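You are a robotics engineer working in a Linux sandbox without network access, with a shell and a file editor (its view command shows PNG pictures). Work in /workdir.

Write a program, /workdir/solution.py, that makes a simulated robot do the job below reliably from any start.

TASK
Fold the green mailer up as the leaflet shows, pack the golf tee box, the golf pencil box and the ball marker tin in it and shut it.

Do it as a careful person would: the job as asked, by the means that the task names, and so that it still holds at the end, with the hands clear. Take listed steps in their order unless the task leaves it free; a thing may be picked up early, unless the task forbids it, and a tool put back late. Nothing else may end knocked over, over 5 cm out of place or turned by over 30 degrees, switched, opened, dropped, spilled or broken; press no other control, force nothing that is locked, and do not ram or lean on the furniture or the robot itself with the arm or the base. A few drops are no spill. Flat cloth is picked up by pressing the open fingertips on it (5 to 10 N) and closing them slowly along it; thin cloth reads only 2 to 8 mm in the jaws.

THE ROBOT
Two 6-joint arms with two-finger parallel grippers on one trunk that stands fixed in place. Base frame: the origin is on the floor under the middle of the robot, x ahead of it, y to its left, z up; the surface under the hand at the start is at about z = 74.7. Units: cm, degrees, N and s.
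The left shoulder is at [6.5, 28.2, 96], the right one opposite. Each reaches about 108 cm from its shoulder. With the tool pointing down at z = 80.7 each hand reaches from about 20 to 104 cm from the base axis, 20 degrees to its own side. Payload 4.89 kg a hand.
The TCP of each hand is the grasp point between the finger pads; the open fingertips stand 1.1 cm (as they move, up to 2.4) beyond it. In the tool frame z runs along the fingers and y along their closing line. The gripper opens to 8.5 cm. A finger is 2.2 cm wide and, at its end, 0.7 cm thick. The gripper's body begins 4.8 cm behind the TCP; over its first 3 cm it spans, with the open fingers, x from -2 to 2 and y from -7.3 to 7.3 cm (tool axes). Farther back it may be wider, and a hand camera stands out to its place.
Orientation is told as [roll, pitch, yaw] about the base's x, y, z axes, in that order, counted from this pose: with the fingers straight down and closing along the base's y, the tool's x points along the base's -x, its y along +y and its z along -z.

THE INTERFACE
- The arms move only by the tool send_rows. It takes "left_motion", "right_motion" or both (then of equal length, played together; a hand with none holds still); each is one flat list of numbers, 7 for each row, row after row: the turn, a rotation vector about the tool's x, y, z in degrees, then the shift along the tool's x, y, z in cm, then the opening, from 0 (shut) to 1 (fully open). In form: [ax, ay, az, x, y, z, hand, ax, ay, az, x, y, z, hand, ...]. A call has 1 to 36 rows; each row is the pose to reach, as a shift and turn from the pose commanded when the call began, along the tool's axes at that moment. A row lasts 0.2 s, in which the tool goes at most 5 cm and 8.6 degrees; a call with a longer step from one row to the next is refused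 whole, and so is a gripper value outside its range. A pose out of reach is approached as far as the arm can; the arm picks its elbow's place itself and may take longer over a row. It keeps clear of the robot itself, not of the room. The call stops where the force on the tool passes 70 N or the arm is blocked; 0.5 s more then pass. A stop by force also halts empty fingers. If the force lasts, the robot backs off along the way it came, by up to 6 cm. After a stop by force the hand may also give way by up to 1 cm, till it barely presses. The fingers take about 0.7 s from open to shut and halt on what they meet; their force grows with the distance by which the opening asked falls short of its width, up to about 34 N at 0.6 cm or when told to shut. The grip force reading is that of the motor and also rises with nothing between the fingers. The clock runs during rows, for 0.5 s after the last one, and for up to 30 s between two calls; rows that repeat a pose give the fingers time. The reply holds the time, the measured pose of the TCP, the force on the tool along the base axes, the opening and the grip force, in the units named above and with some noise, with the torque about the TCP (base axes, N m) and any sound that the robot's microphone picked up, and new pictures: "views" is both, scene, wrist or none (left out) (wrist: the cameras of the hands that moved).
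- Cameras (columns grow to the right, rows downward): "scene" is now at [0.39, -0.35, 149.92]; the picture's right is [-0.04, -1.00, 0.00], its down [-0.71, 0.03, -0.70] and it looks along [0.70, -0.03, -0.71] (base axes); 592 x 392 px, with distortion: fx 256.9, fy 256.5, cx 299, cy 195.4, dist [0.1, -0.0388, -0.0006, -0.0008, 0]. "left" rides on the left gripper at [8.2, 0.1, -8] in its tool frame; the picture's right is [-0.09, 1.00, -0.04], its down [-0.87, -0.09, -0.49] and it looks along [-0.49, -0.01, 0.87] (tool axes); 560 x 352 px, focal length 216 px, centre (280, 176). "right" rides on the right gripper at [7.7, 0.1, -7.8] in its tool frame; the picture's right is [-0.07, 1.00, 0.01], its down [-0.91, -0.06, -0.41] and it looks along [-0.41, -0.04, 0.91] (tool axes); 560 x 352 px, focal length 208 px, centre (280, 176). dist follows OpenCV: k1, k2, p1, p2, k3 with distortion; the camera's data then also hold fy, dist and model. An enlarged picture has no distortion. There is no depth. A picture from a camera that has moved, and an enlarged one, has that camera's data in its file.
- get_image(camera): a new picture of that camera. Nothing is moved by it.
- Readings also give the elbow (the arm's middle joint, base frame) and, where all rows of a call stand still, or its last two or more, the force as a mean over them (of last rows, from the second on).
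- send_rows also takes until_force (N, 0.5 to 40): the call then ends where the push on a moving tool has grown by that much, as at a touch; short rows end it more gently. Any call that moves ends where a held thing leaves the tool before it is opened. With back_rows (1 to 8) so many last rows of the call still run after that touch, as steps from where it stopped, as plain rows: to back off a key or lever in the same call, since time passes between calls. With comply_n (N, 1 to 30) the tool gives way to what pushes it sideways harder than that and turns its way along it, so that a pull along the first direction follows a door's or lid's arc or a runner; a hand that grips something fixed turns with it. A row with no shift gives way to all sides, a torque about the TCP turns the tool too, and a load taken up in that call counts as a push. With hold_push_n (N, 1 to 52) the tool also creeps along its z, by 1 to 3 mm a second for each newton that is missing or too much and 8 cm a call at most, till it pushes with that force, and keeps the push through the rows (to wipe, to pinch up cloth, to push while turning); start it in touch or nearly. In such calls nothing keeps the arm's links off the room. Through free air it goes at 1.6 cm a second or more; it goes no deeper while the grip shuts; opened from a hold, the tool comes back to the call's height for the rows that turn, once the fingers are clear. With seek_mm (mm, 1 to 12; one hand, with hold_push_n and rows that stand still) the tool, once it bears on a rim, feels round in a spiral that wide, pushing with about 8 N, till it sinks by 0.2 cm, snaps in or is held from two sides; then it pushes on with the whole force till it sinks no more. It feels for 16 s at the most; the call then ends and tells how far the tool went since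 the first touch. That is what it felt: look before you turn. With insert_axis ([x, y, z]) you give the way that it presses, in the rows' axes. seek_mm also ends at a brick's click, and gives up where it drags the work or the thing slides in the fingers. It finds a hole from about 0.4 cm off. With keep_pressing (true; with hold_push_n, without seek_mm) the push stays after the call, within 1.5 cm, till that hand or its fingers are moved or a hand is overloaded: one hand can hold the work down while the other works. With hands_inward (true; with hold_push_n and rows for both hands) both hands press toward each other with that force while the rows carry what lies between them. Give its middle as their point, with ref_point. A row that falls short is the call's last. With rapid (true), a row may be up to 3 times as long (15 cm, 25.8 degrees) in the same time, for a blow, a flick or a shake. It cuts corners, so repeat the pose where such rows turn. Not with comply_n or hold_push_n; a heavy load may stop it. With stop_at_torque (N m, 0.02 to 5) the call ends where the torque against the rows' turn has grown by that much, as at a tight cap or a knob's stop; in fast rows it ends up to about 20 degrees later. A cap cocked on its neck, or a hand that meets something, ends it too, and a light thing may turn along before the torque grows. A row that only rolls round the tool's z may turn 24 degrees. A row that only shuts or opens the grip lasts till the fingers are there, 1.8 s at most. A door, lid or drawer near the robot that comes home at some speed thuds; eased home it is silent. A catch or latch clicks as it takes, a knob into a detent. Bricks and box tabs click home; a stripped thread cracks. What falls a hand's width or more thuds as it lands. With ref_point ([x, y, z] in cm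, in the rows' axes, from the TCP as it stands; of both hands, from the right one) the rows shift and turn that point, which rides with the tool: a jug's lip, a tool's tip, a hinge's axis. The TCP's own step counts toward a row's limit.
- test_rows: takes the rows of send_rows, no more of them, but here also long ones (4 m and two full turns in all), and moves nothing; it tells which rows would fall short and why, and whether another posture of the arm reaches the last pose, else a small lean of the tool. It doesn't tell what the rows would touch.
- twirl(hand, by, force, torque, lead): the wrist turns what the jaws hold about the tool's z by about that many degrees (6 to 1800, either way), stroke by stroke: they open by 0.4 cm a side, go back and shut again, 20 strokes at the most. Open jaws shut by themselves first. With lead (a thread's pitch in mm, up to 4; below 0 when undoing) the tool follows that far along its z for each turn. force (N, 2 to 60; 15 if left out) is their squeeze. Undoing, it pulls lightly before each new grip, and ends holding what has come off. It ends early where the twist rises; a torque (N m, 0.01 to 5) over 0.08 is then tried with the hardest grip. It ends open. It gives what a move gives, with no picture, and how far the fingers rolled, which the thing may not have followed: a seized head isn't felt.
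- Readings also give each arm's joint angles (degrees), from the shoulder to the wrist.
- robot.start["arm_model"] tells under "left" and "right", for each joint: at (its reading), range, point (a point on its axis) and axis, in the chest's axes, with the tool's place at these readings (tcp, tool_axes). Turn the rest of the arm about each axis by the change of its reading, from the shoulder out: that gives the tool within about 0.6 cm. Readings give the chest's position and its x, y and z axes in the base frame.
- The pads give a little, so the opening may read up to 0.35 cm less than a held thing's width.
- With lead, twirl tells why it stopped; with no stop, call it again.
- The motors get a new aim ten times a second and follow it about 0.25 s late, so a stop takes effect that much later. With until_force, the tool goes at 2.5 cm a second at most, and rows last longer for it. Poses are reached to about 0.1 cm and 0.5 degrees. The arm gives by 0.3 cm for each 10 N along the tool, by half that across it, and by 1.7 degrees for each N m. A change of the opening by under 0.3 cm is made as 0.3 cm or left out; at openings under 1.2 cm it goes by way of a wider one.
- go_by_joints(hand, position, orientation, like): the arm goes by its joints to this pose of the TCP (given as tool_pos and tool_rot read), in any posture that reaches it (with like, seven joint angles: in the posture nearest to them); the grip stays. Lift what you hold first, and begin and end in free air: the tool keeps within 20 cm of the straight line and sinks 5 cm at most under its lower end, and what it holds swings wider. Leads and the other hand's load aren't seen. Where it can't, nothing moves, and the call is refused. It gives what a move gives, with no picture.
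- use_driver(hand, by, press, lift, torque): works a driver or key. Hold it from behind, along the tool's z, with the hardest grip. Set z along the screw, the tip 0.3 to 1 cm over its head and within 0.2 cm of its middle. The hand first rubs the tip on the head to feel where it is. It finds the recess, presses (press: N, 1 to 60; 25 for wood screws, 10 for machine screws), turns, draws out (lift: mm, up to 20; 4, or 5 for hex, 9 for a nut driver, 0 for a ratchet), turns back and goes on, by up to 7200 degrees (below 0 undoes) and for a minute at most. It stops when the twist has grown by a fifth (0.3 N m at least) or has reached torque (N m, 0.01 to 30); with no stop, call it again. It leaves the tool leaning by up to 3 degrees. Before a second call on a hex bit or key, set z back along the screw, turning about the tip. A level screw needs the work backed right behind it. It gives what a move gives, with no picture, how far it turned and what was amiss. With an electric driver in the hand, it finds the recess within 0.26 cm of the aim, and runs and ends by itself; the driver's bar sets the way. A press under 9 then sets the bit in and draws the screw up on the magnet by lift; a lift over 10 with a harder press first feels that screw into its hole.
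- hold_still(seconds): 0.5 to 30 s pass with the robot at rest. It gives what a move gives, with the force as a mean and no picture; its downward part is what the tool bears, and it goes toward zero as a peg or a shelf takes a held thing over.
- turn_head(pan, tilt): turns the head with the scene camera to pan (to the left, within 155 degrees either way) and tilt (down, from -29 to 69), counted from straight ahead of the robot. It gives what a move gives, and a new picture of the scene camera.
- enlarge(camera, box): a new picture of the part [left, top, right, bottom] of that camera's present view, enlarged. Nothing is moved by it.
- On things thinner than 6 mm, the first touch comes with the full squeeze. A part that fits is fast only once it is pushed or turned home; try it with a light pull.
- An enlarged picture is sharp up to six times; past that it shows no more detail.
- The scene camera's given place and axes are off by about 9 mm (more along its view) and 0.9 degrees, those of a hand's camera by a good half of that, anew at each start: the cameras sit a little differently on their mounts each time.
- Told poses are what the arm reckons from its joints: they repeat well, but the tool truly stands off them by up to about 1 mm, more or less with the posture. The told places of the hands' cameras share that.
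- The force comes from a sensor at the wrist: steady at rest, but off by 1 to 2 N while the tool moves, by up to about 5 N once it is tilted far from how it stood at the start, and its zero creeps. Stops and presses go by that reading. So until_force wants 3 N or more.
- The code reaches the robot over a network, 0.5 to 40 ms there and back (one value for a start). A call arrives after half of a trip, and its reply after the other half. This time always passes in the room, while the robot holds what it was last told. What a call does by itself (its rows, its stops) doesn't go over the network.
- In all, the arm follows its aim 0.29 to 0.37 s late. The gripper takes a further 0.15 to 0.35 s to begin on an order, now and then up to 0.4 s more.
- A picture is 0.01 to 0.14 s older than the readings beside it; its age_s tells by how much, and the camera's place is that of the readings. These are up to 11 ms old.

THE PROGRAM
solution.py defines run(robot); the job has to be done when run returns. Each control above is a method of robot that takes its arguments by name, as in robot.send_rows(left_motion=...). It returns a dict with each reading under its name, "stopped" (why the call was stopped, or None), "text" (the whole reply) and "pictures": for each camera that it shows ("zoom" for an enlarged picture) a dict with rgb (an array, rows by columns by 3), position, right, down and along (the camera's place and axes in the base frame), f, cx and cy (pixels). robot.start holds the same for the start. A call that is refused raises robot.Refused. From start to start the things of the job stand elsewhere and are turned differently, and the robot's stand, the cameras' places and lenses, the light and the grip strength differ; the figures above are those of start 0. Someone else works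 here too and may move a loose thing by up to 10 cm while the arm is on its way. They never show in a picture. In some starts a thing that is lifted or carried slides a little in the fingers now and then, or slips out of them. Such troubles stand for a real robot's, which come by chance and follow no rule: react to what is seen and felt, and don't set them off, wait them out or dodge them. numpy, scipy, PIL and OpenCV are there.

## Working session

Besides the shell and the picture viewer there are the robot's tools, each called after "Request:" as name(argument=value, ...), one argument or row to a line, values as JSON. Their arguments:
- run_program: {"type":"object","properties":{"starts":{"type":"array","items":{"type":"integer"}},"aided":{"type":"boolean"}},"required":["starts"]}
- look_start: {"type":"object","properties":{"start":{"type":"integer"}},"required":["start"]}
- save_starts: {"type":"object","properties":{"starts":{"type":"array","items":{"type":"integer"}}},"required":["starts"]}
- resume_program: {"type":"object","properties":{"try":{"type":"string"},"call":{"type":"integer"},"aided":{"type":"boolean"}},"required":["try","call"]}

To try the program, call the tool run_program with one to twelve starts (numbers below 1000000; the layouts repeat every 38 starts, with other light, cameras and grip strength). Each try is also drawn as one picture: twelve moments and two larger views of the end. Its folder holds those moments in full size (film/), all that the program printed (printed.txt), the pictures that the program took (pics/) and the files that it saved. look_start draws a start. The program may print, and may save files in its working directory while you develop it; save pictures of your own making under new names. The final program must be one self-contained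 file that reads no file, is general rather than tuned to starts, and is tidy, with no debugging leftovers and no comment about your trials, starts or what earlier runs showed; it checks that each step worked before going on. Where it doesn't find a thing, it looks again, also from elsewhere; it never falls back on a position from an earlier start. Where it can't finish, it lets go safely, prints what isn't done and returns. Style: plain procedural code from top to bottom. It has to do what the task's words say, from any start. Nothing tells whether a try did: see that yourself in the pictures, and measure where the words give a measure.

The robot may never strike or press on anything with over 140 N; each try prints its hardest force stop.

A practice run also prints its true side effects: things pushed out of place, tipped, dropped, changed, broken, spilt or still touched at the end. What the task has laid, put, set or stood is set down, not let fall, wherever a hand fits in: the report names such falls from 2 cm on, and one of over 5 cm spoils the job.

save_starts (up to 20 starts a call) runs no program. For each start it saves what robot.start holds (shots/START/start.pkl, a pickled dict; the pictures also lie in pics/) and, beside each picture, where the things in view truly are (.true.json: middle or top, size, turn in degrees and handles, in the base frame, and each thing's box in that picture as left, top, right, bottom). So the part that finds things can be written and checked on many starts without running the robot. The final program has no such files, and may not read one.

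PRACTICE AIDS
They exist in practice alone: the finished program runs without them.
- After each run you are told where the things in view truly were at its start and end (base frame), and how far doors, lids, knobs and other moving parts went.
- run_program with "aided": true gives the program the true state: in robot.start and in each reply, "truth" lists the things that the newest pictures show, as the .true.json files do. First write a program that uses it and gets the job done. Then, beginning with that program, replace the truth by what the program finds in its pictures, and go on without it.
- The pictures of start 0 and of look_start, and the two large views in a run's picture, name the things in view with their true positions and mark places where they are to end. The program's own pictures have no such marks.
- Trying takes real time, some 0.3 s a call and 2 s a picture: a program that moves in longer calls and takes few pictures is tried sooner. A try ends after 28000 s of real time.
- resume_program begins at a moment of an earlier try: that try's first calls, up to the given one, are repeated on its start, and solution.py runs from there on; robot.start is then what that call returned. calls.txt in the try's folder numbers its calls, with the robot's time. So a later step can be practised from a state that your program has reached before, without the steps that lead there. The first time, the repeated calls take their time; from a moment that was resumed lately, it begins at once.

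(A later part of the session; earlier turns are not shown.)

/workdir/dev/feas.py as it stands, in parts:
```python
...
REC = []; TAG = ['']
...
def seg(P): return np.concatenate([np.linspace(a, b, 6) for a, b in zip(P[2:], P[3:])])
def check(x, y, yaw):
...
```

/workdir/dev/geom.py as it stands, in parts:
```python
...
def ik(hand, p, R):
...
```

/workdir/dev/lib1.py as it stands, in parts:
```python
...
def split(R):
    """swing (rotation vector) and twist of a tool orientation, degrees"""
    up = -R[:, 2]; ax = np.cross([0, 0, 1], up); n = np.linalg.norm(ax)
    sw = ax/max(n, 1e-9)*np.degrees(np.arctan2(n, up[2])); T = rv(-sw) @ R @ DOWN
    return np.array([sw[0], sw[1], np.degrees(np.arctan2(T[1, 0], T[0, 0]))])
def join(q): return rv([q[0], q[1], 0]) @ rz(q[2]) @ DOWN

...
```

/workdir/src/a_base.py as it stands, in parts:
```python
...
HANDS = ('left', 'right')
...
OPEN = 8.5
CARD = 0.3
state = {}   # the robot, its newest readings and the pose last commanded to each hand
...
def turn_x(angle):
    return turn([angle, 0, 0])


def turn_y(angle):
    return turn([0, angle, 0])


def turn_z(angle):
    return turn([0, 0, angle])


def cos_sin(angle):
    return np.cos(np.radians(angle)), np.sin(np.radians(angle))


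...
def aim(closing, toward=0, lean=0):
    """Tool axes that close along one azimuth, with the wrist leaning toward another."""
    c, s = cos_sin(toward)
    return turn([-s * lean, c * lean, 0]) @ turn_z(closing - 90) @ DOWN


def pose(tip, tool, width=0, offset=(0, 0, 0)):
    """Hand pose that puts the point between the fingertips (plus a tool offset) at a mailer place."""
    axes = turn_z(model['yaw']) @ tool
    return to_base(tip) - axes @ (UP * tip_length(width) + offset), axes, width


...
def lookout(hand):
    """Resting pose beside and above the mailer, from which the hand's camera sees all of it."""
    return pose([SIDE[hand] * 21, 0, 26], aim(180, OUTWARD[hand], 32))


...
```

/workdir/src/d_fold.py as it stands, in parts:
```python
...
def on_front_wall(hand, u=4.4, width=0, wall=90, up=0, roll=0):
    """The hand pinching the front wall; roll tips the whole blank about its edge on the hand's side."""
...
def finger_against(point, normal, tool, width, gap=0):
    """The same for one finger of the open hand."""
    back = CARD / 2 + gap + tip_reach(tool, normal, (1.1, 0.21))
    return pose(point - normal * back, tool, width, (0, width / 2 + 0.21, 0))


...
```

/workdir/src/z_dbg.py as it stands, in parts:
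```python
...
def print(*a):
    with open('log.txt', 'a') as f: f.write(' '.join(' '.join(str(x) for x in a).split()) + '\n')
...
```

```bash
cd /workdir && cat dev/feas.py; cat dev/sweep.py | head -60; grep -v "^ right\|^ scene" runs/034_start9/log.txt | cut -c1-220 | head -40
```

```text
import geom
for f in 'a_base', 'b_see', 'd_fold', 'f_lid': exec(open('../src/%s.py' % f).read())
REC = []; TAG = ['']
def move(paths, step=4, spin=8, **o):
    rows = in_rows(paths, 4, 15)
    for i in range(len(next(iter(rows.values())))):
        for h in rows: state[h] = rows[h][i]
        if not REC or any(np.linalg.norm(state[h][0]-state[h][1][:, 2]*24-REC[-1][1+k][0]+REC[-1][1+k][1][:, 2]*24) > 4 for k, h in enumerate(HANDS)) or i == len(rows[h])-1: REC.append((TAG[0], state['left'], state['right']))
show = snap = wait = confirm_place = lambda *a: None
opening = lambda h: .3
def force(h): F[0] += 1; return np.array([0, -5., 2])*F[0]
F = [0]
def press_on(hand, spot, tool, push):
    tip = spot + UP * tip_reach(tool, UP); go(hand, pose(tip - tool[:, 2] * 14, tool), pose(tip, tool)); state['pressed'] = tip, tool
model.update({k: 0 for k in [*PANELS, 'x', 'y', 'z', 'yaw']})
for h in HANDS: state[h] = lookout(h)
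for f, a in ((fold_front_wall, ()), (fold_back_wall, ()), (fold_ears, ('left',)), (fold_ears, ('right',)), (fold_side, ('right',)), (fold_side, ('left',)), (fold_wing, ('right',)), (fold_wing, ('left',)), (fold_tuck, ()), (shut_lid, ())):
    TAG[0] = f.__name__[5:9]+''.join(x[0] for x in a); f(*a, 0); park()
def seg(P): return np.concatenate([np.linspace(a, b, 6) for a, b in zip(P[2:], P[3:])])
def check(x, y, yaw):
    B = turn_z(yaw); O = np.array([x, y, 75]); w = {}
    def low(k, v, t):
        if k not in w or v < w[k][0]: w[k] = (v, t)
    for t, *ps in REC:
        L = []
        for h, p in zip(HANDS, ps):
            r = geom.ik(h, B@p[0]+O, B@p[1])
            if r is None: low('D', -1, t+h[0].upper()); continue
            low('D', 81.7-r[2], t+h[0].upper()); low('N', r[2]-24, t+h[0].upper()); low('S', min(r[0][4], 180-r[0][4])-15, t+h[0].upper())
            P = seg(r[1]+[B@p[0]+O-B@p[1][:, 2]*12]); L.append(P); low('T', P[:, 2].min()-75-7, t+h[0].upper())
        if len(L) == 2: low('A', np.linalg.norm(L[0][:, None]-L[1], axis=2).min()-10, t)
    return w
if __name__ == '__main__':
    print(len(REC)); 
    for c in ((65.8, 23.6, -84), (48.4, 21.2, -79), (60, 10, -90), (72, 20, -80), (68, 25, -105)): print(c, {k: ('%.0f' % v[0], v[1]) for k, v in check(*c).items()})
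    for yaw in (-115, -100, -85, -70, -55):
        print('yaw', yaw, ' x=44..80')
        for y in (34, 27, 20, 13, 6):
            print(y, ' '.join('%s%3.0f' % min(((k, v[0]) for k, v in check(x, y, yaw).items()), key=lambda e: e[1]) for x in range(44, 81, 4)))
import geom, cv2
src = open('feas.py').read().split("def seg(P)")[0].replace("> 4 for k", "> 1 for k").replace("in_rows(paths, 4, 15)", "in_rows(paths, 1.5, 8)")
exec(src)
groups = {'flat': ('fron', 'back'), 'ears+sides': ('ears', 'side'), 'lid': ('wing', 'tuck', 'lid')}
ims = []
for g, tags in groups.items():
    H = np.full((100, 120), 99.)
    for t, *ps in REC:
        if not t.startswith(tags): continue
        for h, p in zip(HANDS, ps):
            c = geom.cloud(round(p[2]))[::3] @ p[1].T + p[0]
            B = turn_z(-90); O = np.array([60, 19, 75]); r = geom.ik(h, B@p[0]+O, B@p[1])
            if r:
                L = (np.concatenate([np.linspace(a, b, 8) for a, b in zip(r[1][2:], r[1][3:])])-O) @ B
                S = np.random.RandomState(0).randn(300, 3); S *= 4.5/np.linalg.norm(S, axis=1)[:, None]; c = np.r_[c, (L[:, None]+S).reshape(-1, 3)]
            np.minimum.at(H, (np.clip(50-c[:, 1], 0, 99).astype(int), np.clip(c[:, 0]+60, 0, 119).astype(int)), c[:, 2])
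    im = np.full((100, 120, 3), 255, 'u1')
    for z, col in ((28, (220, 220, 220)), (14, (150, 200, 255)), (8, (255, 200, 0)), (3.2, (255, 0, 0))): im[H < z] = col
    im = cv2.resize(im, None, fx=4, fy=4, interpolation=cv2.INTER_NEAREST)
    for k in range(0, 480, 40): cv2.line(im, (k, 0), (k, 400), (120, 120, 120)); cv2.line(im, (0, k), (480, k), (120, 120, 120))
    for n, P in PANELS.items(): cv2.polylines(im, [np.round((np.array(P[3])*[1, -1]+[60, 50])*4).astype('i4')], True, (0, 120, 0))
    ims.append(im)
cv2.imwrite('/workdir/pics/s.png', np.hstack(ims)[..., ::-1])
via [[43.0, 30.0, -96.0]] #2 L0.00 F1,0,-0 R0.00 F0,0,-1 M-0.9,0.9,0 t0
hover #6 t8 at 37.7,20.6,-105.7 ag 0.92 err -0.05,0.26,0.7 z-0.15
touch [-0.14 -0.21] z 74.24 [[-11.7, 13.5], [11.7, 13.5]] #9 L0.00 F0,0,0 R0.00 F1,1,0 M-0.1,0.3,1 t0
caged #10 L0.00 F-4,-0,-0 R0.00 F4,0,0 M-0.0,-0.2,-0 t0
slid #11 L0.00 F-2,1,2 R0.00 F3,-0,-1 M-0.1,-0.1,0 t0
cal #23 t41 at 43.3,28.4,-95.4 ag 0.86 err -0.04,-0.15,0.4 z0.06
== raise the front wall 0 #23
press [ 0.02 0.01 -0.11] #28 L0.00 F-2,-1,28 R0.00 F1,-1,1 M-0.0,-0.2,0 t0
confirm [ 0.05 -0.1 0.02] #29 L0.00 F-2,-1,28 R0.00 F1,-1,1 M-0.0,-0.2,0 t0
hook z 0.10 d 0.30 f 6.6 #32 L0.00 F-2,-0,28 R8.57 F1,-7,0 M-0.0,-0.2,0 t0
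>>#33 right hand out of reach, approached as far as the arm can: row 17 (row 17: the arm would meet the other arm; short by 0.2 cm and 4.0 degrees)
>>#34 right hand out of reach, approached as far as the arm can: row 1 (row 1: the arm would meet the other arm; short by 0.7 cm and 7.0 degrees)
over #34 L0.00 F-2,2,27 R8.57 F0,-7,-1 M0.0,0.1,1 t0 FW=10
look #42 t88 at 44.0,28.2,-91.2 ag 0.92 err -0.02,-0.08,0.2 z0.06 FW=58/58
== raise the front wall 1 #42
press [ 0.02 -0.04 -0.1 ] #47 L0.00 F-2,-2,31 R0.00 F-0,-1,-0 M-0.0,-0.1,0 t0 FW=58
confirm [ 0.05 -0.13 0.04] #48 L0.00 F-2,-2,31 R0.00 F-0,-1,-0 M-0.0,-0.1,0 t0 FW=58
>>#49 right hand out of reach, approached as far as the arm can: row 14 (row 14: the arm would meet the other arm; short by 2.1 cm and 8.0 degrees)
>>#50 right hand out of reach, approached as far as the arm can: row 1 (row 1: the arm would meet the other arm; short by 1.0 cm and 3.0 degrees)
over #50 L0.00 F-2,-2,31 R8.52 F1,-1,1 M-0.0,-0.1,0 t0 FW=58
look #58 t128 at 44.0,28.2,-91.2 ag 0.92 err -0.03,-0.07,0.2 z0.06 FW=44/44
== raise the front wall 2 #58
press [ 0.04 -0.03 -0.09] #63 L0.00 F1,-0,28 R0.00 F0,-1,0 M-0.0,-0.1,0 t0 FW=44
confirm [-0.02 -0.1 0.14] #64 L0.00 F1,-0,28 R0.00 F0,-1,0 M-0.0,-0.1,0 t0 FW=44
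>>#65 right hand out of reach, approached as far as the arm can: row 14 (row 14: the arm would meet the other arm; short by 2.0 cm and 7.0 degrees)
>>#66 right hand out of reach, approached as far as the arm can: row 1 (row 1: the arm would meet the other arm; short by 1.0 cm and 2.0 degrees)
over #66 L0.00 F1,-0,28 R8.52 F0,-1,1 M-0.0,-0.1,0 t0 FW=44
look #74 t168 at 44.0,28.2,-91.2 ag 0.92 err -0.02,-0.08,0.2 z0.06 FW=44/44
== raise the front wall 3 #74
press [ 0.03 0.01 -0.11] #79 L0.00 F2,-1,31 R0.00 F-0,-2,-0 M-0.0,-0.1,0 t0 FW=44
confirm [-0. -0.1 0.12] #80 L0.00 F2,-1,31 R0.00 F-0,-2,-0 M-0.0,-0.1,0 t0 FW=44
>>#81 right hand out of reach, approached as far as the arm can: row 14 (row 14: the arm would meet the other arm; short by 2.0 cm and 7.0 degrees)
>>#82 right hand out of reach, approached as far as the arm can: row 1 (row 1: the arm would meet the other arm; short by 0.8 cm and 2.0 degrees)
over #82 L0.00 F2,-1,31 R8.52 F1,-1,0 M-0.0,-0.1,0 t0 FW=44
look #90 t208 at 44.0,28.2,-91.3 ag 0.92 err -0.02,-0.09,0.3 z0.06 FW=43/44
== raise the front wall 4 #90
press [ 0.03 0.01 -0.11] #95 L0.00 F1,-0,28 R0.00 F-0,-1,1 M-0.0,-0.1,0 t0 FW=44
confirm [-0. -0.13 0.07] #96 L0.00 F1,-0,28 R0.00 F-0,-1,1 M-0.0,-0.1,0 t0 FW=44
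>>#97 right hand out of reach, approached as far as the arm can: row 14 (row 14: the arm would meet the other arm; short by 2.0 cm and 7.0 degrees)
>>#98 right hand out of reach, approached as far as the arm can: row 1 (row 1: the arm would meet the other arm; short by 0.8 cm and 2.0 degrees)
```

```bash
cd /workdir/dev && cat t2.py; time python3 t2.py; cat geom.py
```

```text
import pickle, time
from PIL import Image
for f in 'a_base', 'b_see', 'c_place': exec(open('../src/%s.py' % f).read())
ims = []
for n in range(20):
    s = pickle.load(open('/workdir/shots/%d/start.pkl' % n, 'rb')); t = time.time()
    v = as_view('scene', s['pictures']['scene']); model.clear(); model['z'] = 75
    q, p = search_blank(v); model.update(fit([v], p, PLACE, (4, 2, 2)))
    ins, cl = state['map'] = map_table(v); out = [n, [round(model[k]) for k in PLACE]]; G = table_grid(); ms = [(ins > 0, (0, 0, 255)), (cl < 0, (255, 0, 0))]
    for st, col, f in (('walls', (255, 0, 255), {}), ('sides', (255, 255, 255), {'front wall': 90, 'back wall': 90}), ('lid', (0, 0, 0), {h+k: 90 for h in HANDS for k in (' outer wall', ' wall top', ' inner wall', ' front ear', ' back ear')})):
        model.update(f); g = choose_place(st); c0 = place_cost(st, [model[k] for k in PLACE]); c1 = place_cost(st, g)
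        if c0 > c1+1: model.update(zip(PLACE, g))
        out += ['%s %.0f>%.0f' % (g.astype(int).tolist(), c0, c1)]; ms.append((footprint(model, G), col))
    print(*out, '%.1f' % (time.time()-t))
    im = resample(v, v['rgb'], G); K = lambda a: cv2.resize(a.astype('u1'), None, fx=2.5, fy=2.5, interpolation=cv2.INTER_NEAREST); im = K(im)
    for m, c in ms: im[cv2.Canny(K(m)*255, 100, 200) > 0] = c
    ims.append(im[::-1, ::-1][25:320, 40:360])
Image.fromarray(np.vstack([np.hstack(ims[i:i+5]) for i in range(0, 20, 5)])).save('/workdir/pics/s.png')
0 [73, 22, -119] [68, 20, -88] 95>1 [63, 19, -88] 2>0 [61, 12, -90] 2>0 0.6
1 [38, 14, -73] [47, 20, -96] 61>4 [60, 17, -88] 5>0 [60, 12, -90] 1>0 0.5
2 [67, 23, -86] [63, 21, -92] 4>1 [60, 22, -86] 10>1 [61, 16, -88] 5>1 0.5
3 [68, 25, -95] [68, 25, -92] 18>9 [63, 29, -86] 56>4 [62, 23, -88] 12>5 0.5
4 [68, 25, -107] [69, 21, -76] 176>14 [68, 23, -88] 17>3 [65, 16, -88] 7>1 0.5
5 [40, 24, -102] [50, 28, -96] 87>7 [65, 19, -84] 7>1 [66, 13, -88] 3>1 0.5
6 [79, 18, -76] [67, 19, -88] 7>0 [69, 19, -84] 36>2 [63, 15, -88] 4>1 0.5
7 [78, 23, -130] [73, 19, -78] 132>24 [75, 21, -84] 50>7 [71, 13, -88] 9>4 0.4
8 [74, 25, -48] [66, 19, -88] 91>0 [60, 17, -88] 1>0 [60, 12, -90] 1>0 0.5
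9 [37, 20, -105] [43, 30, -96] 23>15 [53, 21, -92] 13>2 [53, 13, -92] 5>1 0.4
10 [41, 27, -98] [45, 27, -94] 27>9 [50, 36, -94] 113>15 [60, 29, -90] 26>12 0.4
11 [69, 29, -82] [65, 19, -88] 16>0 [59, 18, -88] 51>0 [61, 16, -88] 2>1 0.4
12 [72, 24, -118] [70, 22, -88] 43>2 [63, 22, -86] 12>1 [63, 16, -86] 5>1 0.4
13 [53, 28, -138] [48, 20, -94] 171>3 [60, 17, -88] 4>0 [60, 12, -90] 1>0 0.4
14 [51, 21, -159] [51, 19, -94] 171>2 [60, 17, -88] 3>0 [60, 12, -90] 1>0 0.4
15 [81, 27, -171] [69, 19, -86] 326>1 [72, 19, -84] 14>4 [65, 12, -88] 6>1 0.5
16 [74, 29, -73] [65, 26, -88] 65>3 [61, 25, -88] 3>2 [61, 18, -88] 7>2 0.6
17 [72, 16, -150] [73, 21, -84] 183>2 [76, 17, -80] 85>7 [72, 19, -88] 9>6 0.5
18 [49, 23, -129] [55, 20, -94] 50>1 [61, 19, -88] 2>0 [60, 12, -90] 2>0 0.4
19 [48, 21, -80] [47, 21, -98] 15>4 [60, 22, -88] 14>1 [59, 13, -90] 4>0 0.4
import numpy as np, cv2
from scipy.spatial.transform import Rotation as Rot
np.set_printoptions(precision=2, suppress=True, linewidth=200)
def rv(v): return Rot.from_rotvec(np.radians(np.asarray(v, float))).as_matrix()
def rz(a): return rv([0, 0, a])
def tip_len(w): return np.sqrt(5.715**2 - (w/2 - 0.544)**2) - 3.25
def sym(h): return h + [(-u, v) for u, v in h[::-1]]
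PAN = {'base': (None, None, None, sym([(8.83, -5.65), (8.83, 5.65)])),
 'front': ('base', (0, -5.65), (-1, 0), sym([(8.5, -12.92), (8.5, -5.65)])),
 'back': ('base', (0, 5.65), (1, 0), sym([(8.5, 5.65), (8.5, 12.93)])),
 'lid': ('back', (0, 12.93), (1, 0), sym([(7.7, 12.93), (7.7, 23.9)])),
 'tuck': ('lid', (0, 23.9), (1, 0), sym([(7.17, 23.9), (7.17, 28.4), (6.5, 29.9), (5.1, 30.45)]))}
for n, s in (('L', -1), ('R', 1)):
    m = lambda pts, t=1: [(s*u, t*v) for u, v in pts]
    ear = [(8.5, 6.03), (13.1, 6.03), (13.5, 6.43), (13.5, 11.15), (11.05, 12.5), (8.5, 12.68)]
    PAN[n+'fe'] = ('front', (s*8.5, 0), (0, -s), m(ear, -1)); PAN[n+'be'] = ('back', (s*8.5, 0), (0, -s), m(ear))
    PAN[n+'out'] = ('base', (s*8.83, 0), (0, -s), m([(8.83, -5.73), (16.13, -5.73), (16.13, 5.73), (8.83, 5.73)]))
    PAN[n+'top'] = (n+'out', (s*16.13, 0), (0, -s), m([(16.13, -5.3), (16.81, -5.3), (16.81, 5.3), (16.13, 5.3)]))
    PAN[n+'in'] = (n+'top', (s*16.81, 0), (0, -s), m([(16.81, -5.3), (23.7, -4.98), (23.7, 4.98), (16.81, 5.3)]))
    PAN[n+'wing'] = ('lid', (s*7.7, 0), (0, -s), m([(7.7, 13.15), (8.65, 13.27), (9.7, 13.62), (10.8, 14.3), (11.95, 15.25), (13.3, 16.85), (13.86, 17.9), (13.86, 21.0), (7.7, 23.25)]))
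def frames(A):
    F = {}
    for n, (par, h, ax, _) in PAN.items():
        if par is None: F[n] = (np.eye(3), np.zeros(3)); continue
        R = rv(np.r_[ax, 0]*A.get(n, 0)); h = np.r_[h, .15]; Rp, tp = F[par]
        F[n] = (Rp @ R, Rp @ (h - R @ h) + tp)
    return F
SAMP = {}
for n, (_, _, _, poly) in PAN.items():
    q = np.array(poly, 'f4'); pts = [(u, v) for u in np.arange(q[:, 0].min(), q[:, 0].max(), .35) for v in np.arange(q[:, 1].min(), q[:, 1].max(), .35) if cv2.pointPolygonTest(q, (float(u), float(v)), False) >= 0]
    for a, b in zip(q, np.roll(q, -1, 0)): pts += list(np.linspace(a, b, int(np.linalg.norm(a-b)/.2)+2))
    SAMP[n] = np.c_[np.array(pts), np.full(len(pts), .15)]
def prims(w):
    """name, kind, data in the tool frame"""
    t = tip_len(w); out = []
    for s in (-1, 1):
        fp = np.array([w/2+.73, t-4.45]); d = fp-[1.27, -7.69]; a = np.arctan2(d[1], d[0]) - np.arctan2(4.35, 3.706)
        el = np.array([3.06, -8.33]) + np.array([[np.cos(a), -np.sin(a)], [np.sin(a), np.cos(a)]]) @ [3.4, -.9]; cj = fp+[1.79, -.64]
        Y = lambda p: np.array([s*p[0], p[1]])
        out += [('pad', 'box', (np.array([0, s*(w/2+.35), t-1.9]), np.array([1.1, .35, 1.9]))),
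                ('fing', 'box', (np.array([0, s*(w/2+.95), t-2.6]), np.array([.75, .35, 1.9]))),
                ('foll', 'link', (Y(fp), Y(cj), .6, 1.35)), ('coup', 'link', (Y(cj), Y(el), .6, 1.3)),
                ('driv', 'link', (Y(el), Y([3.06, -8.33]), .6, .7)), ('spring', 'link', (Y(fp), Y([1.27, -7.69]), .6, 1.95))]
    out += [('palm', 'link', (np.array([-1.2, -7.8]), np.array([1.2, -7.8]), 3.0, 1.95)),
            ('body', 'cyl', (-30, -10.3, 3.9)), ('sbox', 'box', (np.array([-4.4, 0, -11]), np.array([.95, 1.5, 2.2]))),
            ('cam', 'cap', (np.array([8.8, 0, -9.5]), np.array([8.8, 0, -9.6]), 2.2)), ('brk', 'cap', (np.array([4, 0, -12.5]), np.array([8, 0, -10.3]), .7))]
    return out
def segd(P, a, b):
    t = np.clip((P-a) @ (b-a)/max(1e-9, (b-a) @ (b-a)), 0, 1); return np.linalg.norm(P-a-t[:, None]*(b-a), axis=1)
def sd(kind, d, P):
    if kind == 'cap': return segd(P, d[0], d[1])-d[2]
    if kind == 'box': q = np.abs(P-d[0])-d[1]
    if kind == 'link': q = np.c_[segd(P[:, 1:], d[0], d[1])-d[2], np.abs(P[:, 0])-d[3]]
    if kind == 'cyl': q = np.c_[np.hypot(P[:, 0], P[:, 1])-d[2], np.abs(P[:, 2]-(d[0]+d[1])/2)-(d[1]-d[0])/2]
_C = {}
def cloud(w):
    w = round(w, 1)
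    if w not in _C:
        G = np.stack(np.meshgrid(np.arange(-6.05, 11.5, .55), np.arange(-7.7, 7.8, .35), np.arange(tip_len(w), -30, -.5)), -1).reshape(-1, 3)
        d = np.min([sd(k, x, G) for _, k, x in prims(w)], 0); _C[w] = G[(d < .08) & (d > -.45)]
    return _C[w]
def clear(pose, A, lim=1.0, other=None, extra={}):
    """pose=(tcp,R,w) in the box frame"""
    p, R, w = pose; F = frames(A); pr = prims(w); out = []
    sets = {n: SAMP[n] @ F[n][0].T + F[n][1] for n in PAN}; sets.update(extra)
    if other is not None: sets['HAND'] = cloud(other[2]) @ other[1].T + other[0]
    for n, X in sets.items():
        P = (X-p) @ R; d = sorted((sd(k, x, P).min()-.15, m) for m, k, x in pr)
        if d[0][0] < (lim if n != 'HAND' else 3):
            nx = [e for e in d if e[1] not in ('pad', 'fing')][0]
            out.append('%s:%s %.1f' % (n, d[0][1], d[0][0]) + (' (%s %.1f)' % nx[::-1] if nx[0] < lim and nx != d[0] else ''))
    c = cloud(w); z = (c[c[:, 2] < -2] @ R.T + p)[:, 2].min()
    if z < 2: out.append('TABLE %.1f' % z)
    return '; '.join(out)
# arm: returns joint angles and link points for a world pose (usual posture)
def ik(hand, p, R):
    s = 1 if hand == 'left' else -1; M = np.diag([1, s, 1.]); p = M @ p; z = M @ R[:, 2]; x = M @ R[:, 0]
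    w2 = p - 24.2*z; base = np.array([6, 42, 96.]); d = w2-base; r = np.hypot(d[0], d[1])
    if r < 13.4: return None
    az = np.arctan2(d[1], d[0]) + np.arcsin(13.33/r); e = np.array([np.cos(az), np.sin(az), 0]); n = np.array([-np.sin(az), np.cos(az), 0])
    a5 = np.cross(z, n); a5 /= np.linalg.norm(a5); w1 = w2-9.97*a5; q = w1-base; a, b = q @ e, q[2]; D = np.hypot(a, b)
    if D > 81.7: return None
    el = np.arccos(np.clip((D*D-42.5**2-39.22**2)/(2*42.5*39.22), -1, 1)); sh = np.arctan2(a, b)-np.arctan2(39.22*np.sin(el), 42.5+39.22*np.cos(el))
    j4 = sh+el+np.arctan2(a5[2], a5 @ e); j5 = np.arccos(z @ n); j6 = np.arctan2(np.cross(-a5, x) @ -z, -a5 @ x)
    E = base+42.5*(np.sin(sh)*e+[0, 0, np.cos(sh)])
    return np.degrees([-az, sh, el, j4, j5, j6]), [M @ v for v in (base-13.8*n, E-13.8*n, E, w1+12.7*n, w1+15*n, w1, w1-2*a5, w2)], D
if __name__ == '__main__':
    D = np.diag([-1., 1, -1]); E = lambda a: Rot.from_euler('xyz', a, degrees=True).as_matrix() @ D
    print(ik('left', np.array([32.84, 22.27, 78.47]), E([-0.1, 0.1, -78.8]))[0], [12.6, 5.6, 149.6, 155.2, 90.1, -66.2])
    print(ik('right', np.array([49.17, 16.88, 77.76]), E([0.0, 34.8, -78.9]))[0], [32.7, 44.3, 98.5, 157.2, 57.9, 115.8])
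    from util import *
    fs = sorted(glob.glob('/workdir/runs/003_start19/pics/*zoom.png')); ims = []
    for f, w, roll in zip(fs, (0, 0, 8.5), (0, 90, 0)):
        c = load(f); p = np.array([45., 15., 100.]); a = p-c['position']; a /= np.linalg.norm(a); y = np.cross([0, 0, 1], a); y /= np.linalg.norm(y)
        R = np.c_[-a, y, np.cross(-a, y)] @ rz(roll); X = cloud(w) @ R.T + p - c['position']; z = X @ c['along']
        uv = np.c_[c['cx']+c['f']*(X@c['right'])/z, c['cy']+c['f']*(X@c['down'])/z]; im = np.clip(c['rgb']*1.8, 0, 255).astype('u1')
        dark = cv2.blur((c['rgb'].max(2).astype(int)-c['rgb'].min(2) < 22).astype('f4'), (3, 3))
        sc = lambda o: dark[np.clip(uv[:, 1]+o[1], 0, 390).astype(int), np.clip(uv[:, 0]+o[0], 0, 590).astype(int)][cloud(w)[:, 2] > -11].sum()
        o = max([(i, j) for i in range(-40, 40, 2) for j in range(-40, 40, 2)], key=sc)
        for x, y in uv+o: cv2.circle(im, (int(x), int(y)), 0, (255, 0, 0))
        ims.append(im[:390, 40:500])
    Image.fromarray(np.hstack(ims)).save('/workdir/pics/s.png')
real	0m10.183s
user	0m9.760s
sys	0m0.726s
```

View /workdir/pics/s.png

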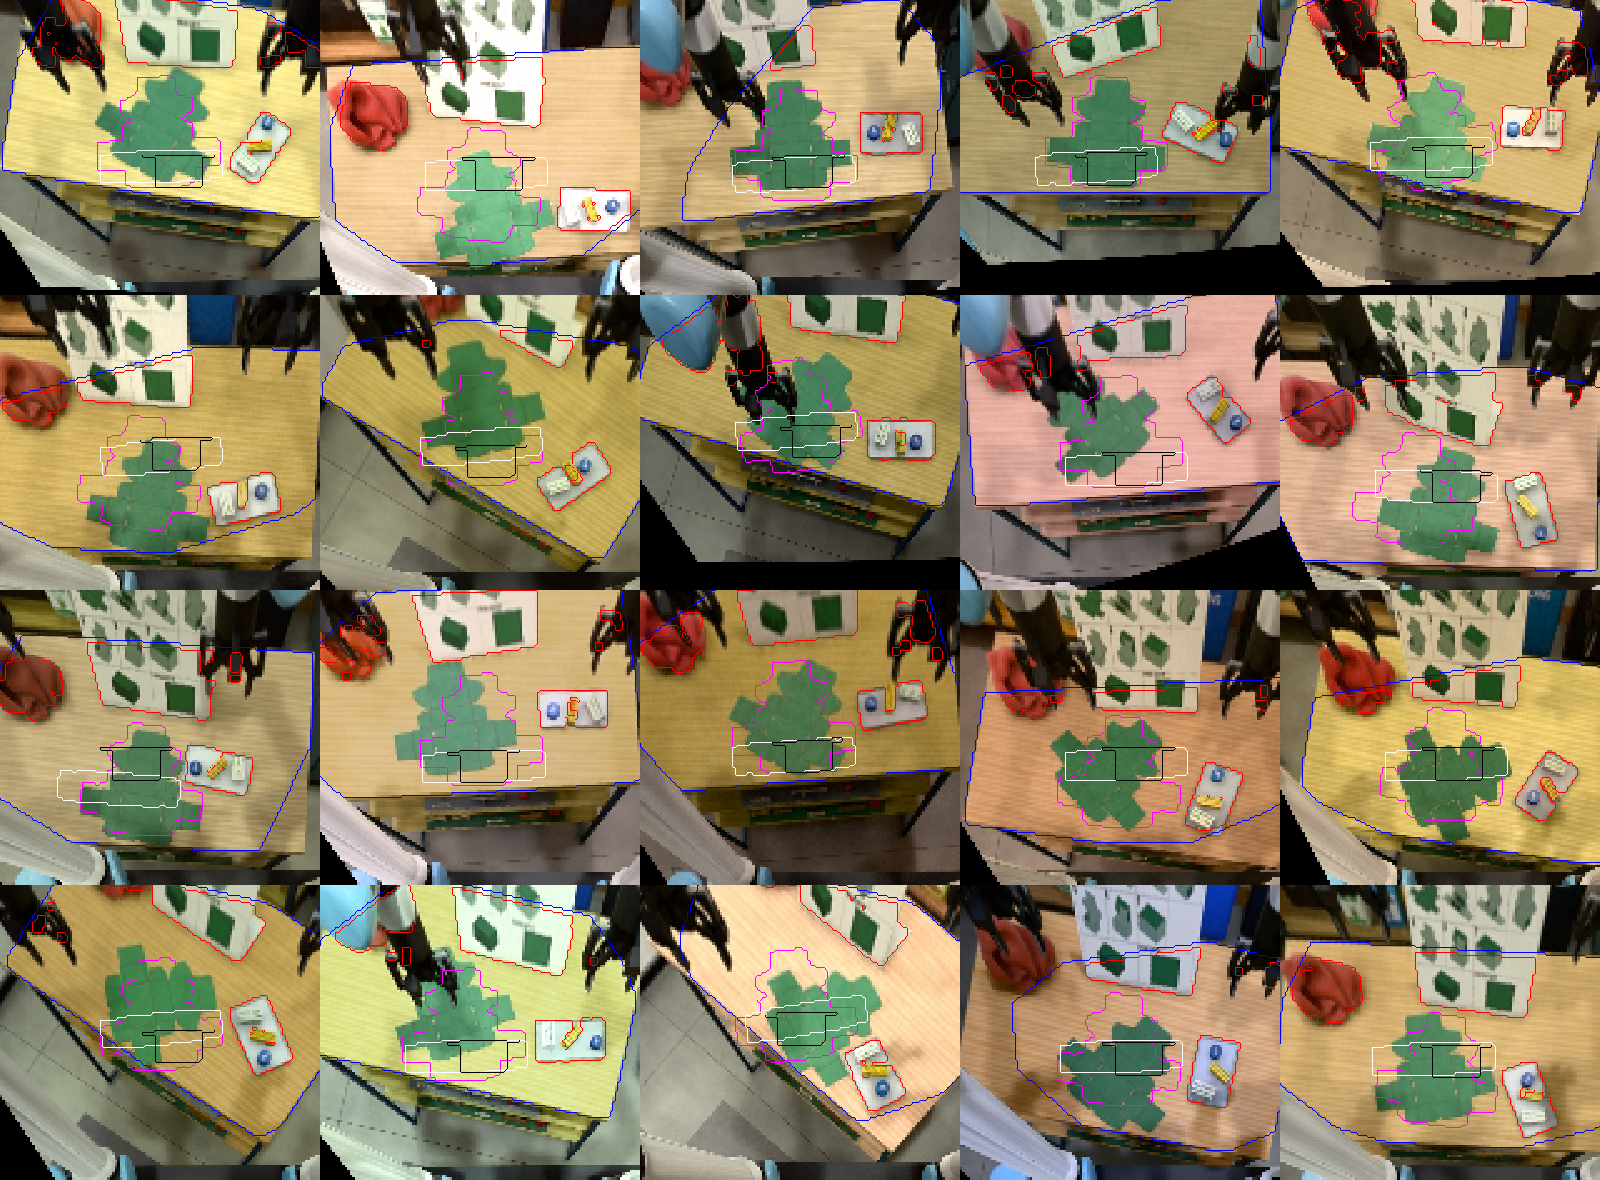

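```bash
cd /workdir && grep -v "^ right\|^ scene\|^press\|^confirm" runs/034_start10/log.txt | sed 's/out of reach, approached as far as the arm can//' | cut -c1-200 | tail -32; grep -n "" runs/034_start10/calls.txt | tail -12 | cut -c1-200
```

```text
== raise the back wall 1 #124
pinched #127 L0.00 F-1,-1,1 R0.28 F2,1,0 M-0.1,0.0,-1 t0 FW=60
under #132 L2.52 F1,-4,1 R0.28 F2,-0,4 M-0.2,-0.2,0 t6 FW=61 T=-6
72 #141 L8.50 F-1,-2,0 R0.00 F3,-1,22 M-0.3,-0.1,-2 t0 BW=66 FW=57 L=10
130 #150 L0.00 F-1,-2,3 R0.00 F2,-1,24 M-0.3,-0.1,-2 t0 BW=129 FW=57 L=3
154 #151 L0.00 F1,7,20 R0.00 F2,-1,24 M-0.3,-0.1,-2 t0 RBE=-15 LBE=-15 BW=145 FW=57 L=13
look #160 t389 at 44.3,26.0,-89.5 ag 0.93 err -0.01,0.08,-0.5 z0.06 FW=57 LBE=-23/-20 RBE=-23/-20
== move the mailer 0 #160
pinched #163 L0.00 F-0,-2,1 R0.28 F0,1,3 M-0.0,-0.0,-0 t0 RBE=-20 FW=60
>>#164 right hand : row 3 (row 3: the arm would meet the other arm; short by 0.9 cm and 0.0 degrees)
dragged #164 L0.00 F0,-2,0 R0.28 F2,0,1 M9.8,-5.7,4 t0 RBE=-20 FW=60
>>#165 right hand : row 1 (row 1: the arm would meet the other arm; short by 3.0 cm and 1.0 degrees)
look #170 t408 at 46.1,24.5,-95.7 ag 0.95 err -0.01,0.09,-0.3 z0.06 FW=60/60 BW=84/84 LBE=-19 RBE=-20/-18
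== move the mailer 1 #170
pinched #173 L0.00 F0,-2,1 R0.28 F1,1,1 M0.0,-0.0,-0 t0 RBE=-18 FW=60
>>#174 right hand : row 4 (row 4: the arm would meet the other arm; short by 0.7 cm and 0.0 degrees)
dragged #174 L0.00 F0,-2,1 R0.28 F1,1,0 M10.2,-3.4,-2 t0 RBE=-18 BW=84 FW=60
>>#175 right hand : row 1 (row 1: the arm would meet the other arm; short by 2.6 cm and 0.0 degrees)
look #180 t428 at 47.7,24.2,-101.3 ag 0.94 err -0.03,0.06,0.3 z0.06 FW=60/60 BW=84/84 LBE=-18 RBE=-20/-17
== move the mailer 2 #180
pinched #183 L0.00 F0,-2,2 R0.28 F1,1,4 M-0.0,-0.0,0 t0 RBE=-17 BW=84 FW=60
>>#184 right hand : row 3 (row 3: the arm would meet the other arm; short by 0.8 cm and 0.0 degrees)
dragged #184 L0.00 F-0,-2,1 R0.28 F3,-0,3 M11.2,-2.2,-7 t0 RBE=-17 BW=84 FW=60
>>#185 right hand : row 1 (row 1: the arm would meet the other arm; short by 2.6 cm and 2.0 degrees)
look #190 t449 at 48.7,23.7,-99.5 ag 0.93 err -0.01,0.02,-0.5 z0.06 FW=60/60 BW=84/84 LBE=-18 RBE=-18/-16
== move the mailer 3 #190
pinched #193 L0.00 F0,-2,1 R0.28 F1,2,2 M0.0,-0.1,1 t0 RBE=-16 BW=84 FW=60
>>#194 right hand : row 10 (row 10: the arm would meet the other arm; short by 0.7 cm and 0.0 degrees)
dragged #194 L0.00 F-0,-2,1 R0.32 F3,-1,4 M5.7,-0.7,-3 t0 RBE=-16 BW=82 FW=60
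>>#195 right hand : row 1 (row 1: the arm would meet the other arm; short by 2.7 cm and 1.0 degrees)
look #200 t470 at 50.4,28.4,-99.9 ag 0.94 err -0.00,0.05,-0.1 z0.06 FW=60 BW=83/84 LBE=-19 RBE=-19/-16
Not finished: could not move the mailer
191:191 456.7 s send_rows
192:192 459.8 s send_rows
193:193 462.2 s send_rows
194:194 464.9 s send_rows
195:195 465.7 s send_rows
196:196 469.4 s send_rows
197:197 470.4 s hold_still
198:198 470.4 s enlarge
199:199 470.4 s enlarge
200:200 470.5 s enlarge
201:201 475.4 s send_rows
202:202 477.1 s send_rows
```

```bash
cd /workdir/dev && cat > t8.py <<'E'
exec(open('feas.py').read().split("if __name__")[0])
def gap(x, y, yaw, pl, pr, Pl=None):
    L = []
    for h, p, P in zip(HANDS, (pl, pr), (Pl or (x, y, yaw), (x, y, yaw))):
        B = turn_z(P[2]); O = np.array([P[0], P[1], 74.5])
        r = geom.ik(h, B@p[0]+O, B@p[1]); Q = r[1]+[B@p[0]+O-B@p[1][:, 2]*12]
        L.append([np.linspace(a, b, 12) for a, b in zip(Q, Q[1:])])
    d = np.array([[np.linalg.norm(a[:, None]-b, axis=2).min() for b in L[1]] for a in L[0]])
    o = np.dstack(np.unravel_index(np.argsort(d.ravel())[:4], d.shape))[0]
    return [(i, j, round(d[i, j], 1)) for i, j in o.tolist()]
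def push(angle):
    c, s = cos_sin(angle); r = np.interp(angle, (25, 60), (5.8, 5.3))
    tool = turn_x(np.interp(angle, (25, 120), (48, 5))) @ turn_y(np.interp(angle, (25, 70), (0, 14))) @ aim(270)
    return finger_against([3.6, -5.65 - r * c, CARD / 2 + r * s], np.array([0, s, c]), tool, np.interp(angle, (30, 100), (OPEN, 4.5)), np.interp(angle, (25, 50), (0.6, 0)))
hold = pose([-2.5, 2.5, .6], aim(135, 135, 22))
print('9 fail', gap(44, 28.2, -91.2, hold, push(25)))
print('10 fail', gap(45, 27, -94, hold, push(25)))
print('1 ok', gap(47, 20, -96, hold, push(25)))
print('19 ok', gap(48.4, 21.2, -79, hold, push(25)))
for yaw in (-80, -70, -60): print(yaw, gap(44, 28, yaw, hold, push(25)))
for a, t in (((44.3, 26, -89.5), .15), ((46.1,24.5,-95.7), .2), ((47.7,24.2,-101.3), .13), ((48.7,23.7,-99.5), .6)):
    print('drag', gap(*(np.array(a)*(1-t)+t*np.array([50, 36, -94])), lookout('left'), on_front_wall('right', 2.6, wall=60), a))
    print('   90', gap(*(np.array(a)*(1-t)+t*np.array([50, 36, -94])), lookout('left'), on_front_wall('right', 2.6, wall=80), a))
E
python3 t8.py
```

```text
9 fail [(0, 6, np.float64(8.3)), (0, 7, np.float64(8.3)), (0, 4, np.float64(13.4)), (0, 5, np.float64(13.4))]
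10 fail [(0, 6, np.float64(9.4)), (0, 7, np.float64(9.4)), (0, 4, np.float64(13.7)), (0, 5, np.float64(13.7))]
1 ok [(0, 6, np.float64(15.1)), (0, 7, np.float64(15.1)), (0, 4, np.float64(20.2)), (0, 5, np.float64(20.2))]
19 ok [(0, 6, np.float64(21.2)), (0, 7, np.float64(21.2)), (0, 4, np.float64(25.9)), (0, 5, np.float64(25.9))]
-80 [(0, 6, np.float64(12.2)), (0, 7, np.float64(12.2)), (0, 4, np.float64(18.1)), (0, 5, np.float64(18.1))]
-70 [(0, 6, np.float64(16.6)), (0, 7, np.float64(16.6)), (0, 4, np.float64(22.1)), (0, 5, np.float64(22.1))]
-60 [(0, 6, np.float64(21.3)), (0, 7, np.float64(21.3)), (0, 4, np.float64(26.0)), (0, 5, np.float64(26.0))]
drag [(0, 6, np.float64(12.4)), (0, 7, np.float64(12.4)), (0, 4, np.float64(17.8)), (0, 5, np.float64(17.8))]
   90 [(0, 6, np.float64(20.6)), (0, 7, np.float64(21.0)), (0, 4, np.float64(21.4)), (0, 5, np.float64(21.4))]
drag [(0, 6, np.float64(13.0)), (0, 7, np.float64(13.0)), (0, 4, np.float64(16.7)), (0, 5, np.float64(16.7))]
   90 [(0, 6, np.float64(21.7)), (0, 4, np.float64(22.1)), (0, 5, np.float64(22.1)), (0, 7, np.float64(22.5))]
drag [(0, 6, np.float64(13.7)), (0, 7, np.float64(13.8)), (0, 4, np.float64(16.2)), (0, 5, np.float64(16.2))]
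   90 [(0, 6, np.float64(22.5)), (0, 4, np.float64(22.7)), (0, 5, np.float64(22.7)), (0, 7, np.float64(23.4))]
drag [(0, 6, np.float64(13.4)), (0, 4, np.float64(14.2)), (0, 5, np.float64(14.2)), (0, 7, np.float64(14.3))]
   90 [(0, 5, np.float64(21.4)), (0, 6, np.float64(21.4)), (0, 4, np.float64(21.5)), (0, 7, np.float64(24.1))]
```

```bash
cd /workdir/dev && python3 - <<'E'
import re
s = open('feas.py').read()
s = s.replace("def seg(P): return np.concatenate([np.linspace(a, b, 6) for a, b in zip(P[2:], P[3:])])", "def seg(P): return np.concatenate([np.linspace(a, b, 8) for a, b in zip(P, P[1:])])")
s = s.replace("axis=2).min()-10, t)", "axis=2).__sub__(np.where(np.arange(64) < 16, 3.5, 0)[:, None]+np.where(np.arange(64) < 16, 3.5, 0)).min()-10, t)")
s = s.replace("F = [0]\n", "F = [0]; state.update(locked={})\n")
open('feas.py', 'w').write(s)
E
cat > feas3.py <<'E'
import sys
exec(open('feas.py').read().split("if __name__")[0])
ALL = REC[:]
tags = tuple(sys.argv[1].split(','))
REC[:] = [r for r in ALL if r[0].startswith(tags)]
xs = eval(sys.argv[3])
for yaw in eval(sys.argv[2]):
    print('yaw', yaw, ' x=', list(xs))
    for y in eval(sys.argv[4]):
        print('%2d' % y, ' '.join('%s%3.0f %-6s' % min(((k, *v) for k, v in check(x, y, yaw).items()), key=lambda e: e[1]) for x in xs))
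E
time python3 feas3.py fron,back "(-100,-90,-80,-70)" "(42,46,50,58,66,72,76)" "(32,27,22,17)"
```

```text
yaw -100  x= [42, 46, 50, 58, 66, 72, 76]
32 A-10 fron   A -7 fron   A -3 fron   A -0 back   A  1 back   D -1 backL  D -1 fronR 
27 A -8 fron   A -4 fron   A -1 fron   A  3 back   A  3 fron   D -1 backL  D -1 backL 
22 A -5 fron   A -2 fron   A  1 fron   T  3 backL  T  3 backL  D  0 backL  D -1 backL 
17 N -2 backR  A  2 fron   T  3 backL  T  3 backL  T  3 backL  D  0 backL  D -1 backL 
yaw -90  x= [42, 46, 50, 58, 66, 72, 76]
32 A -9 fron   A -5 fron   A -2 fron   A  3 fron   T  3 backL  D  1 fronR  D -1 fronR 
27 A -6 fron   A -3 fron   A  0 fron   T  3 backL  T  3 backL  T  3 backL  D -1 backL 
22 A -1 fron   A  1 fron   A  3 fron   T  3 backL  T  3 backL  T  3 backL  D  0 backL 
17 A  3 fron   T  3 backL  T  3 backL  T  3 backL  T  3 backL  T  3 backL  D  1 backL 
yaw -80  x= [42, 46, 50, 58, 66, 72, 76]
32 A -7 fron   A -3 fron   A -0 fron   T  3 backL  T  3 backL  D -1 fronR  D -1 fronR 
27 A -2 fron   A  1 fron   A  3 fron   T  3 backL  T  3 backL  D  3 fronR  D  0 fronR 
22 N  3 backL  T  3 backL  T  3 backL  T  3 backL  T  3 backL  T  3 backL  T  3 backL 
17 N  3 backL  T  3 backL  T  3 backL  T  3 backL  T  3 backL  T  3 backL  T  3 backL 
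yaw -70  x= [42, 46, 50, 58, 66, 72, 76]
32 A -2 fron   A  1 fron   T  3 backL  T  3 backL  D  3 fronR  D -1 fronR  D -1 fronR 
27 N -0 backL  T  3 backL  T  3 backL  T  3 backL  T  3 backL  D  1 backR  D -1 fronR 
22 N -1 backL  N  3 backL  T  3 backL  T  3 backL  T  3 backL  T  3 backL  D -1 fronR 
17 N -0 backL  T  3 backL  T  3 backL  T  3 backL  T  3 backL  T  3 backL  D  1 fronR 
real	0m12.220s
user	0m12.221s
sys	0m0.081s
```

```bash
cd /workdir/dev && python3 feas3.py ears,side "(-100,-90,-80)" "(44,50,56,62,68,72,76)" "(36,30,24,18,12)"; python3 feas3.py wing,tuck,lid "(-100,-90,-80)" "(44,50,56,62,68,72,76)" "(30,24,18,12)"
```

```text
yaw -100  x= [44, 50, 56, 62, 68, 72, 76]
36 N -6 earsrL N -1 earsrL T  0 earsrR D -1 siderR D -1 siderR D -1 siderR D -1 earslR
30 N -7 earsrL N -1 earsrL T  0 earsrR T  1 earsrR D  0 siderR D -1 siderR D -1 earslL
24 N -7 earsrL N -1 earsrL T  1 earsrR T  1 earsrR T  1 earsrR T  1 earsrR D -1 siderR
18 N -6 siderR N -0 siderR T  1 earsrR T  1 earsrR T  1 earsrR T  1 earsrR T  2 earsrR
12 N-11 earsrR N -5 earsrR N  1 earsrR T  2 earsrR T  2 earsrR T  2 earsrR T  2 earsrR
yaw -90  x= [44, 50, 56, 62, 68, 72, 76]
36 N -9 earsrL N -3 earsrL T  1 earsrR D -1 siderR D -1 siderR D -1 siderR D -1 earslR
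30 N -9 earsrL N -3 earsrL T  1 earsrR T  1 earsrR D -1 siderR D -1 siderR D -1 siderR
24 N -8 earsrL N -2 earsrL T  2 earsrR T  2 earsrR T  2 earsrR D  1 siderR D -1 siderR
18 N -6 earsrL N -0 earsrL T  2 earsrR T  2 earsrR T  3 earsrR T  3 earsrR D  2 siderR
12 N -6 earsrR N  0 earsrR T  3 earslL T  3 earslL T  3 earslL T  3 earslL T  3 earslL
yaw -80  x= [44, 50, 56, 62, 68, 72, 76]
36 N-11 earsrL N -5 earsrL N  1 earsrL D -1 siderR D -1 siderR D -1 earslR D -1 earslR
30 N-11 earsrL N -5 earsrL N  1 earsrL T  3 earsrR D -1 siderR D -1 siderR D -1 earsrR
24 N -9 earsrL N -3 earsrL N  3 earsrL T  3 earslL T  3 earslL D  1 siderR D -1 siderR
18 N-10 earslL N -5 earslL N  1 earslL T  3 earslL T  3 earslL T  3 earslL D  2 siderR
12 N-13 earslL N -7 earslL N -1 earslL T  3 earslL T  3 earslL T  3 earslL T  3 earslL
yaw -100  x= [44, 50, 56, 62, 68, 72, 76]
30 N-14 tuckL  N -7 tuckL  N -1 tuckL  T  1 tuckL  T  1 tuckL  D  0 winglR D -1 winglR
24 N -9 tuckL  N -4 tuckL  T  1 tuckL  T  1 tuckL  T  1 tuckL  T  1 tuckL  T  1 tuckL 
18 N -4 tuckL  N  1 tuckL  T  1 tuckL  T  1 tuckL  T  1 tuckL  T  1 tuckL  T  1 tuckL 
12 N -2 wingrR T  1 tuckL  T  1 tuckL  T  1 tuckL  T  1 tuckL  T  1 tuckL  T  1 tuckL 
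yaw -90  x= [44, 50, 56, 62, 68, 72, 76]
30 N-11 tuckL  N -5 tuckL  N  1 tuckL  T  1 tuckL  T  1 tuckL  D  1 winglR D -1 winglR
24 N -6 tuckL  N -1 tuckL  T  1 tuckL  T  1 tuckL  T  1 tuckL  T  1 tuckL  T  1 tuckL 
18 N -3 wingrL T  1 tuckL  T  1 tuckL  T  1 tuckL  T  1 tuckL  T  1 tuckL  T  1 tuckL 
12 N -0 winglL T  1 tuckL  T  1 tuckL  T  1 tuckL  T  1 tuckL  T  1 tuckL  T  1 tuckL 
yaw -80  x= [44, 50, 56, 62, 68, 72, 76]
30 N -8 wingrL N -3 wingrL T  1 tuckL  T  1 tuckL  T  1 tuckL  D  1 winglR D -1 wingrR
24 N -6 wingrL N -0 wingrL T  1 tuckL  T  1 tuckL  T  1 tuckL  T  1 tuckL  D  1 wingrR
18 N -5 winglL N  1 winglL T  1 tuckL  T  1 tuckL  T  1 tuckL  T  1 tuckL  T  1 tuckL 
12 N -5 winglL T  1 tuckL  T  1 tuckL  T  1 tuckL  T  1 tuckL  T  1 tuckL  T  1 tuckL 
```

```bash
cd /workdir && for d in runs/032_start0 runs/034_start{1,3,4,7,15,17}; do echo $d; grep -E -B1 -A3 "^== shut" $d/log.txt | grep -v "^==" | cut -c1-200; done
```

```text
runs/032_start0
look #312 t733 at 69.4,20.4,-87.2 ag 0.74 err 0.12,-0.13,0.2 z0.08 T=46/47 LWT=84/90 LIW=95/90 RWT=84/83 RIW=95/96
press [-0.01 0.03 -0. ] #317 L0.00 F1,2,1 R0.00 F1,-1,24 M0.1,-0.1,0 t0 RWT=83 RIW=96 T=47
tucked #320 L7.69 F-0,1,8 R0.00 F1,-0,22 M0.1,-0.1,0 t0 RWT=83 RIW=96 L=61 T=115
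shut #323 L8.55 F-1,0,5 R0.00 F2,-0,22 M0.0,-0.2,0 t0 RWT=83 RIW=96 L=91 T=88
runs/034_start1
look #333 t782 at 59.5,12.3,-89.3 ag 0.70 err 0.04,-0.15,-0.7 z0.08 T=47/48 LWT=84/92 LIW=95/88 RWT=84/89 RIW=95/91
press [ 0.09 0.02 -0.15] #337 L0.00 F1,-1,-1 R0.00 F-2,-2,22 M0.0,-0.1,-1 t0 T=48
tucked #340 L7.80 F1,1,6 R0.00 F-1,-2,22 M0.0,-0.1,-1 t0 T=114 L=60
shut #343 L8.56 F-0,-0,4 R0.00 F-1,-1,22 M0.0,-0.1,-1 t0 T=88 L=91
runs/034_start3
look #333 t790 at 63.5,22.0,-88.1 ag 0.78 err -0.02,-0.07,0.1 z0.04 T=46/48 LWT=84/91 LIW=95/89 RWT=84/80 RIW=95/99
press [ 0.01 -0.02 -0.17] #338 L0.00 F2,1,1 R0.00 F1,-1,24 M-0.0,-0.1,0 t0 RIW=99 RWT=80 T=48
tucked #341 L7.83 F-0,2,6 R0.00 F1,-0,23 M-0.0,-0.1,0 t0 RIW=99 RWT=80 L=60 T=113
shut #344 L8.59 F-2,9,27 R0.00 F-1,-2,22 M-0.1,-0.8,3 t0 RIW=99 RWT=80 L=80 T=98
runs/034_start4
look #336 t779 at 67.4,17.0,-88.0 ag 0.78 err 0.23,-0.08,0.0 z0.01 T=45/47 LWT=84/90
press [ 0.06 -0.01 -0.14] #341 L0.00 F-1,1,0 R0.00 F-2,-1,20 M0.2,-0.1,0 t0 T=47
tucked #344 L7.92 F-1,-0,16 R0.00 F-2,-0,20 M0.2,-0.1,0 t0 L=53 T=110
shut #347 L8.60 F-1,4,13 R0.00 F-1,-1,20 M0.2,-0.1,0 t0 L=87 T=47
runs/034_start7
look #388 t873 at 71.4,14.1,-87.7 ag 0.80 err 0.03,-0.16,-0.3 z0.01 T=45/46 RWT=84/80 RIW=95/99
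press [ 0.15 -0.07 -0.17] #393 L0.00 F0,1,-2 R0.00 F3,2,21 M0.0,-0.2,-0 t0 RIW=99 RWT=80 T=46
tucked #396 L7.88 F-1,2,8 R0.00 F3,2,20 M0.0,-0.2,-0 t0 RIW=99 RWT=80 L=59 T=112
shut #399 L8.56 F-0,-1,4 R0.00 F3,2,20 M0.0,-0.2,-0 t0 RIW=99 RWT=80 L=91 T=88
runs/034_start15
look #333 t778 at 63.7,11.9,-86.8 ag 0.74 err 0.12,-0.20,-0.2 z0.08 T=46/48 LWT=84/90 LIW=95/89
press [-0.09 0.08 -0.1 ] #337 L0.00 F-0,-1,-0 R0.00 F1,1,21 M0.1,-0.2,-0 t0 T=48
tucked #340 L7.92 F2,1,6 R0.00 F1,1,22 M0.1,-0.2,-0 t0 L=61 T=112
shut #343 L8.58 F-2,8,22 R0.00 F1,2,21 M0.1,-0.2,-0 t0 L=83 T=96
runs/034_start17
look #352 t824 at 69.1,19.8,-92.6 ag 0.76 err 0.23,-0.18,-0.4 z0.06 T=48/50 LWT=84/90
press [-0.09 -0.04 -0.06] #356 L0.00 F1,1,0 R0.00 F2,-5,22 M0.2,-0.2,-0 t0 T=50
tucked #359 L8.08 F1,2,6 R0.00 F2,-4,22 M0.2,-0.2,-0 t0 T=111 L=58
STOP#361 stopped in row 17 (left hand): the force on the tool changed by as much as was asked; the
```

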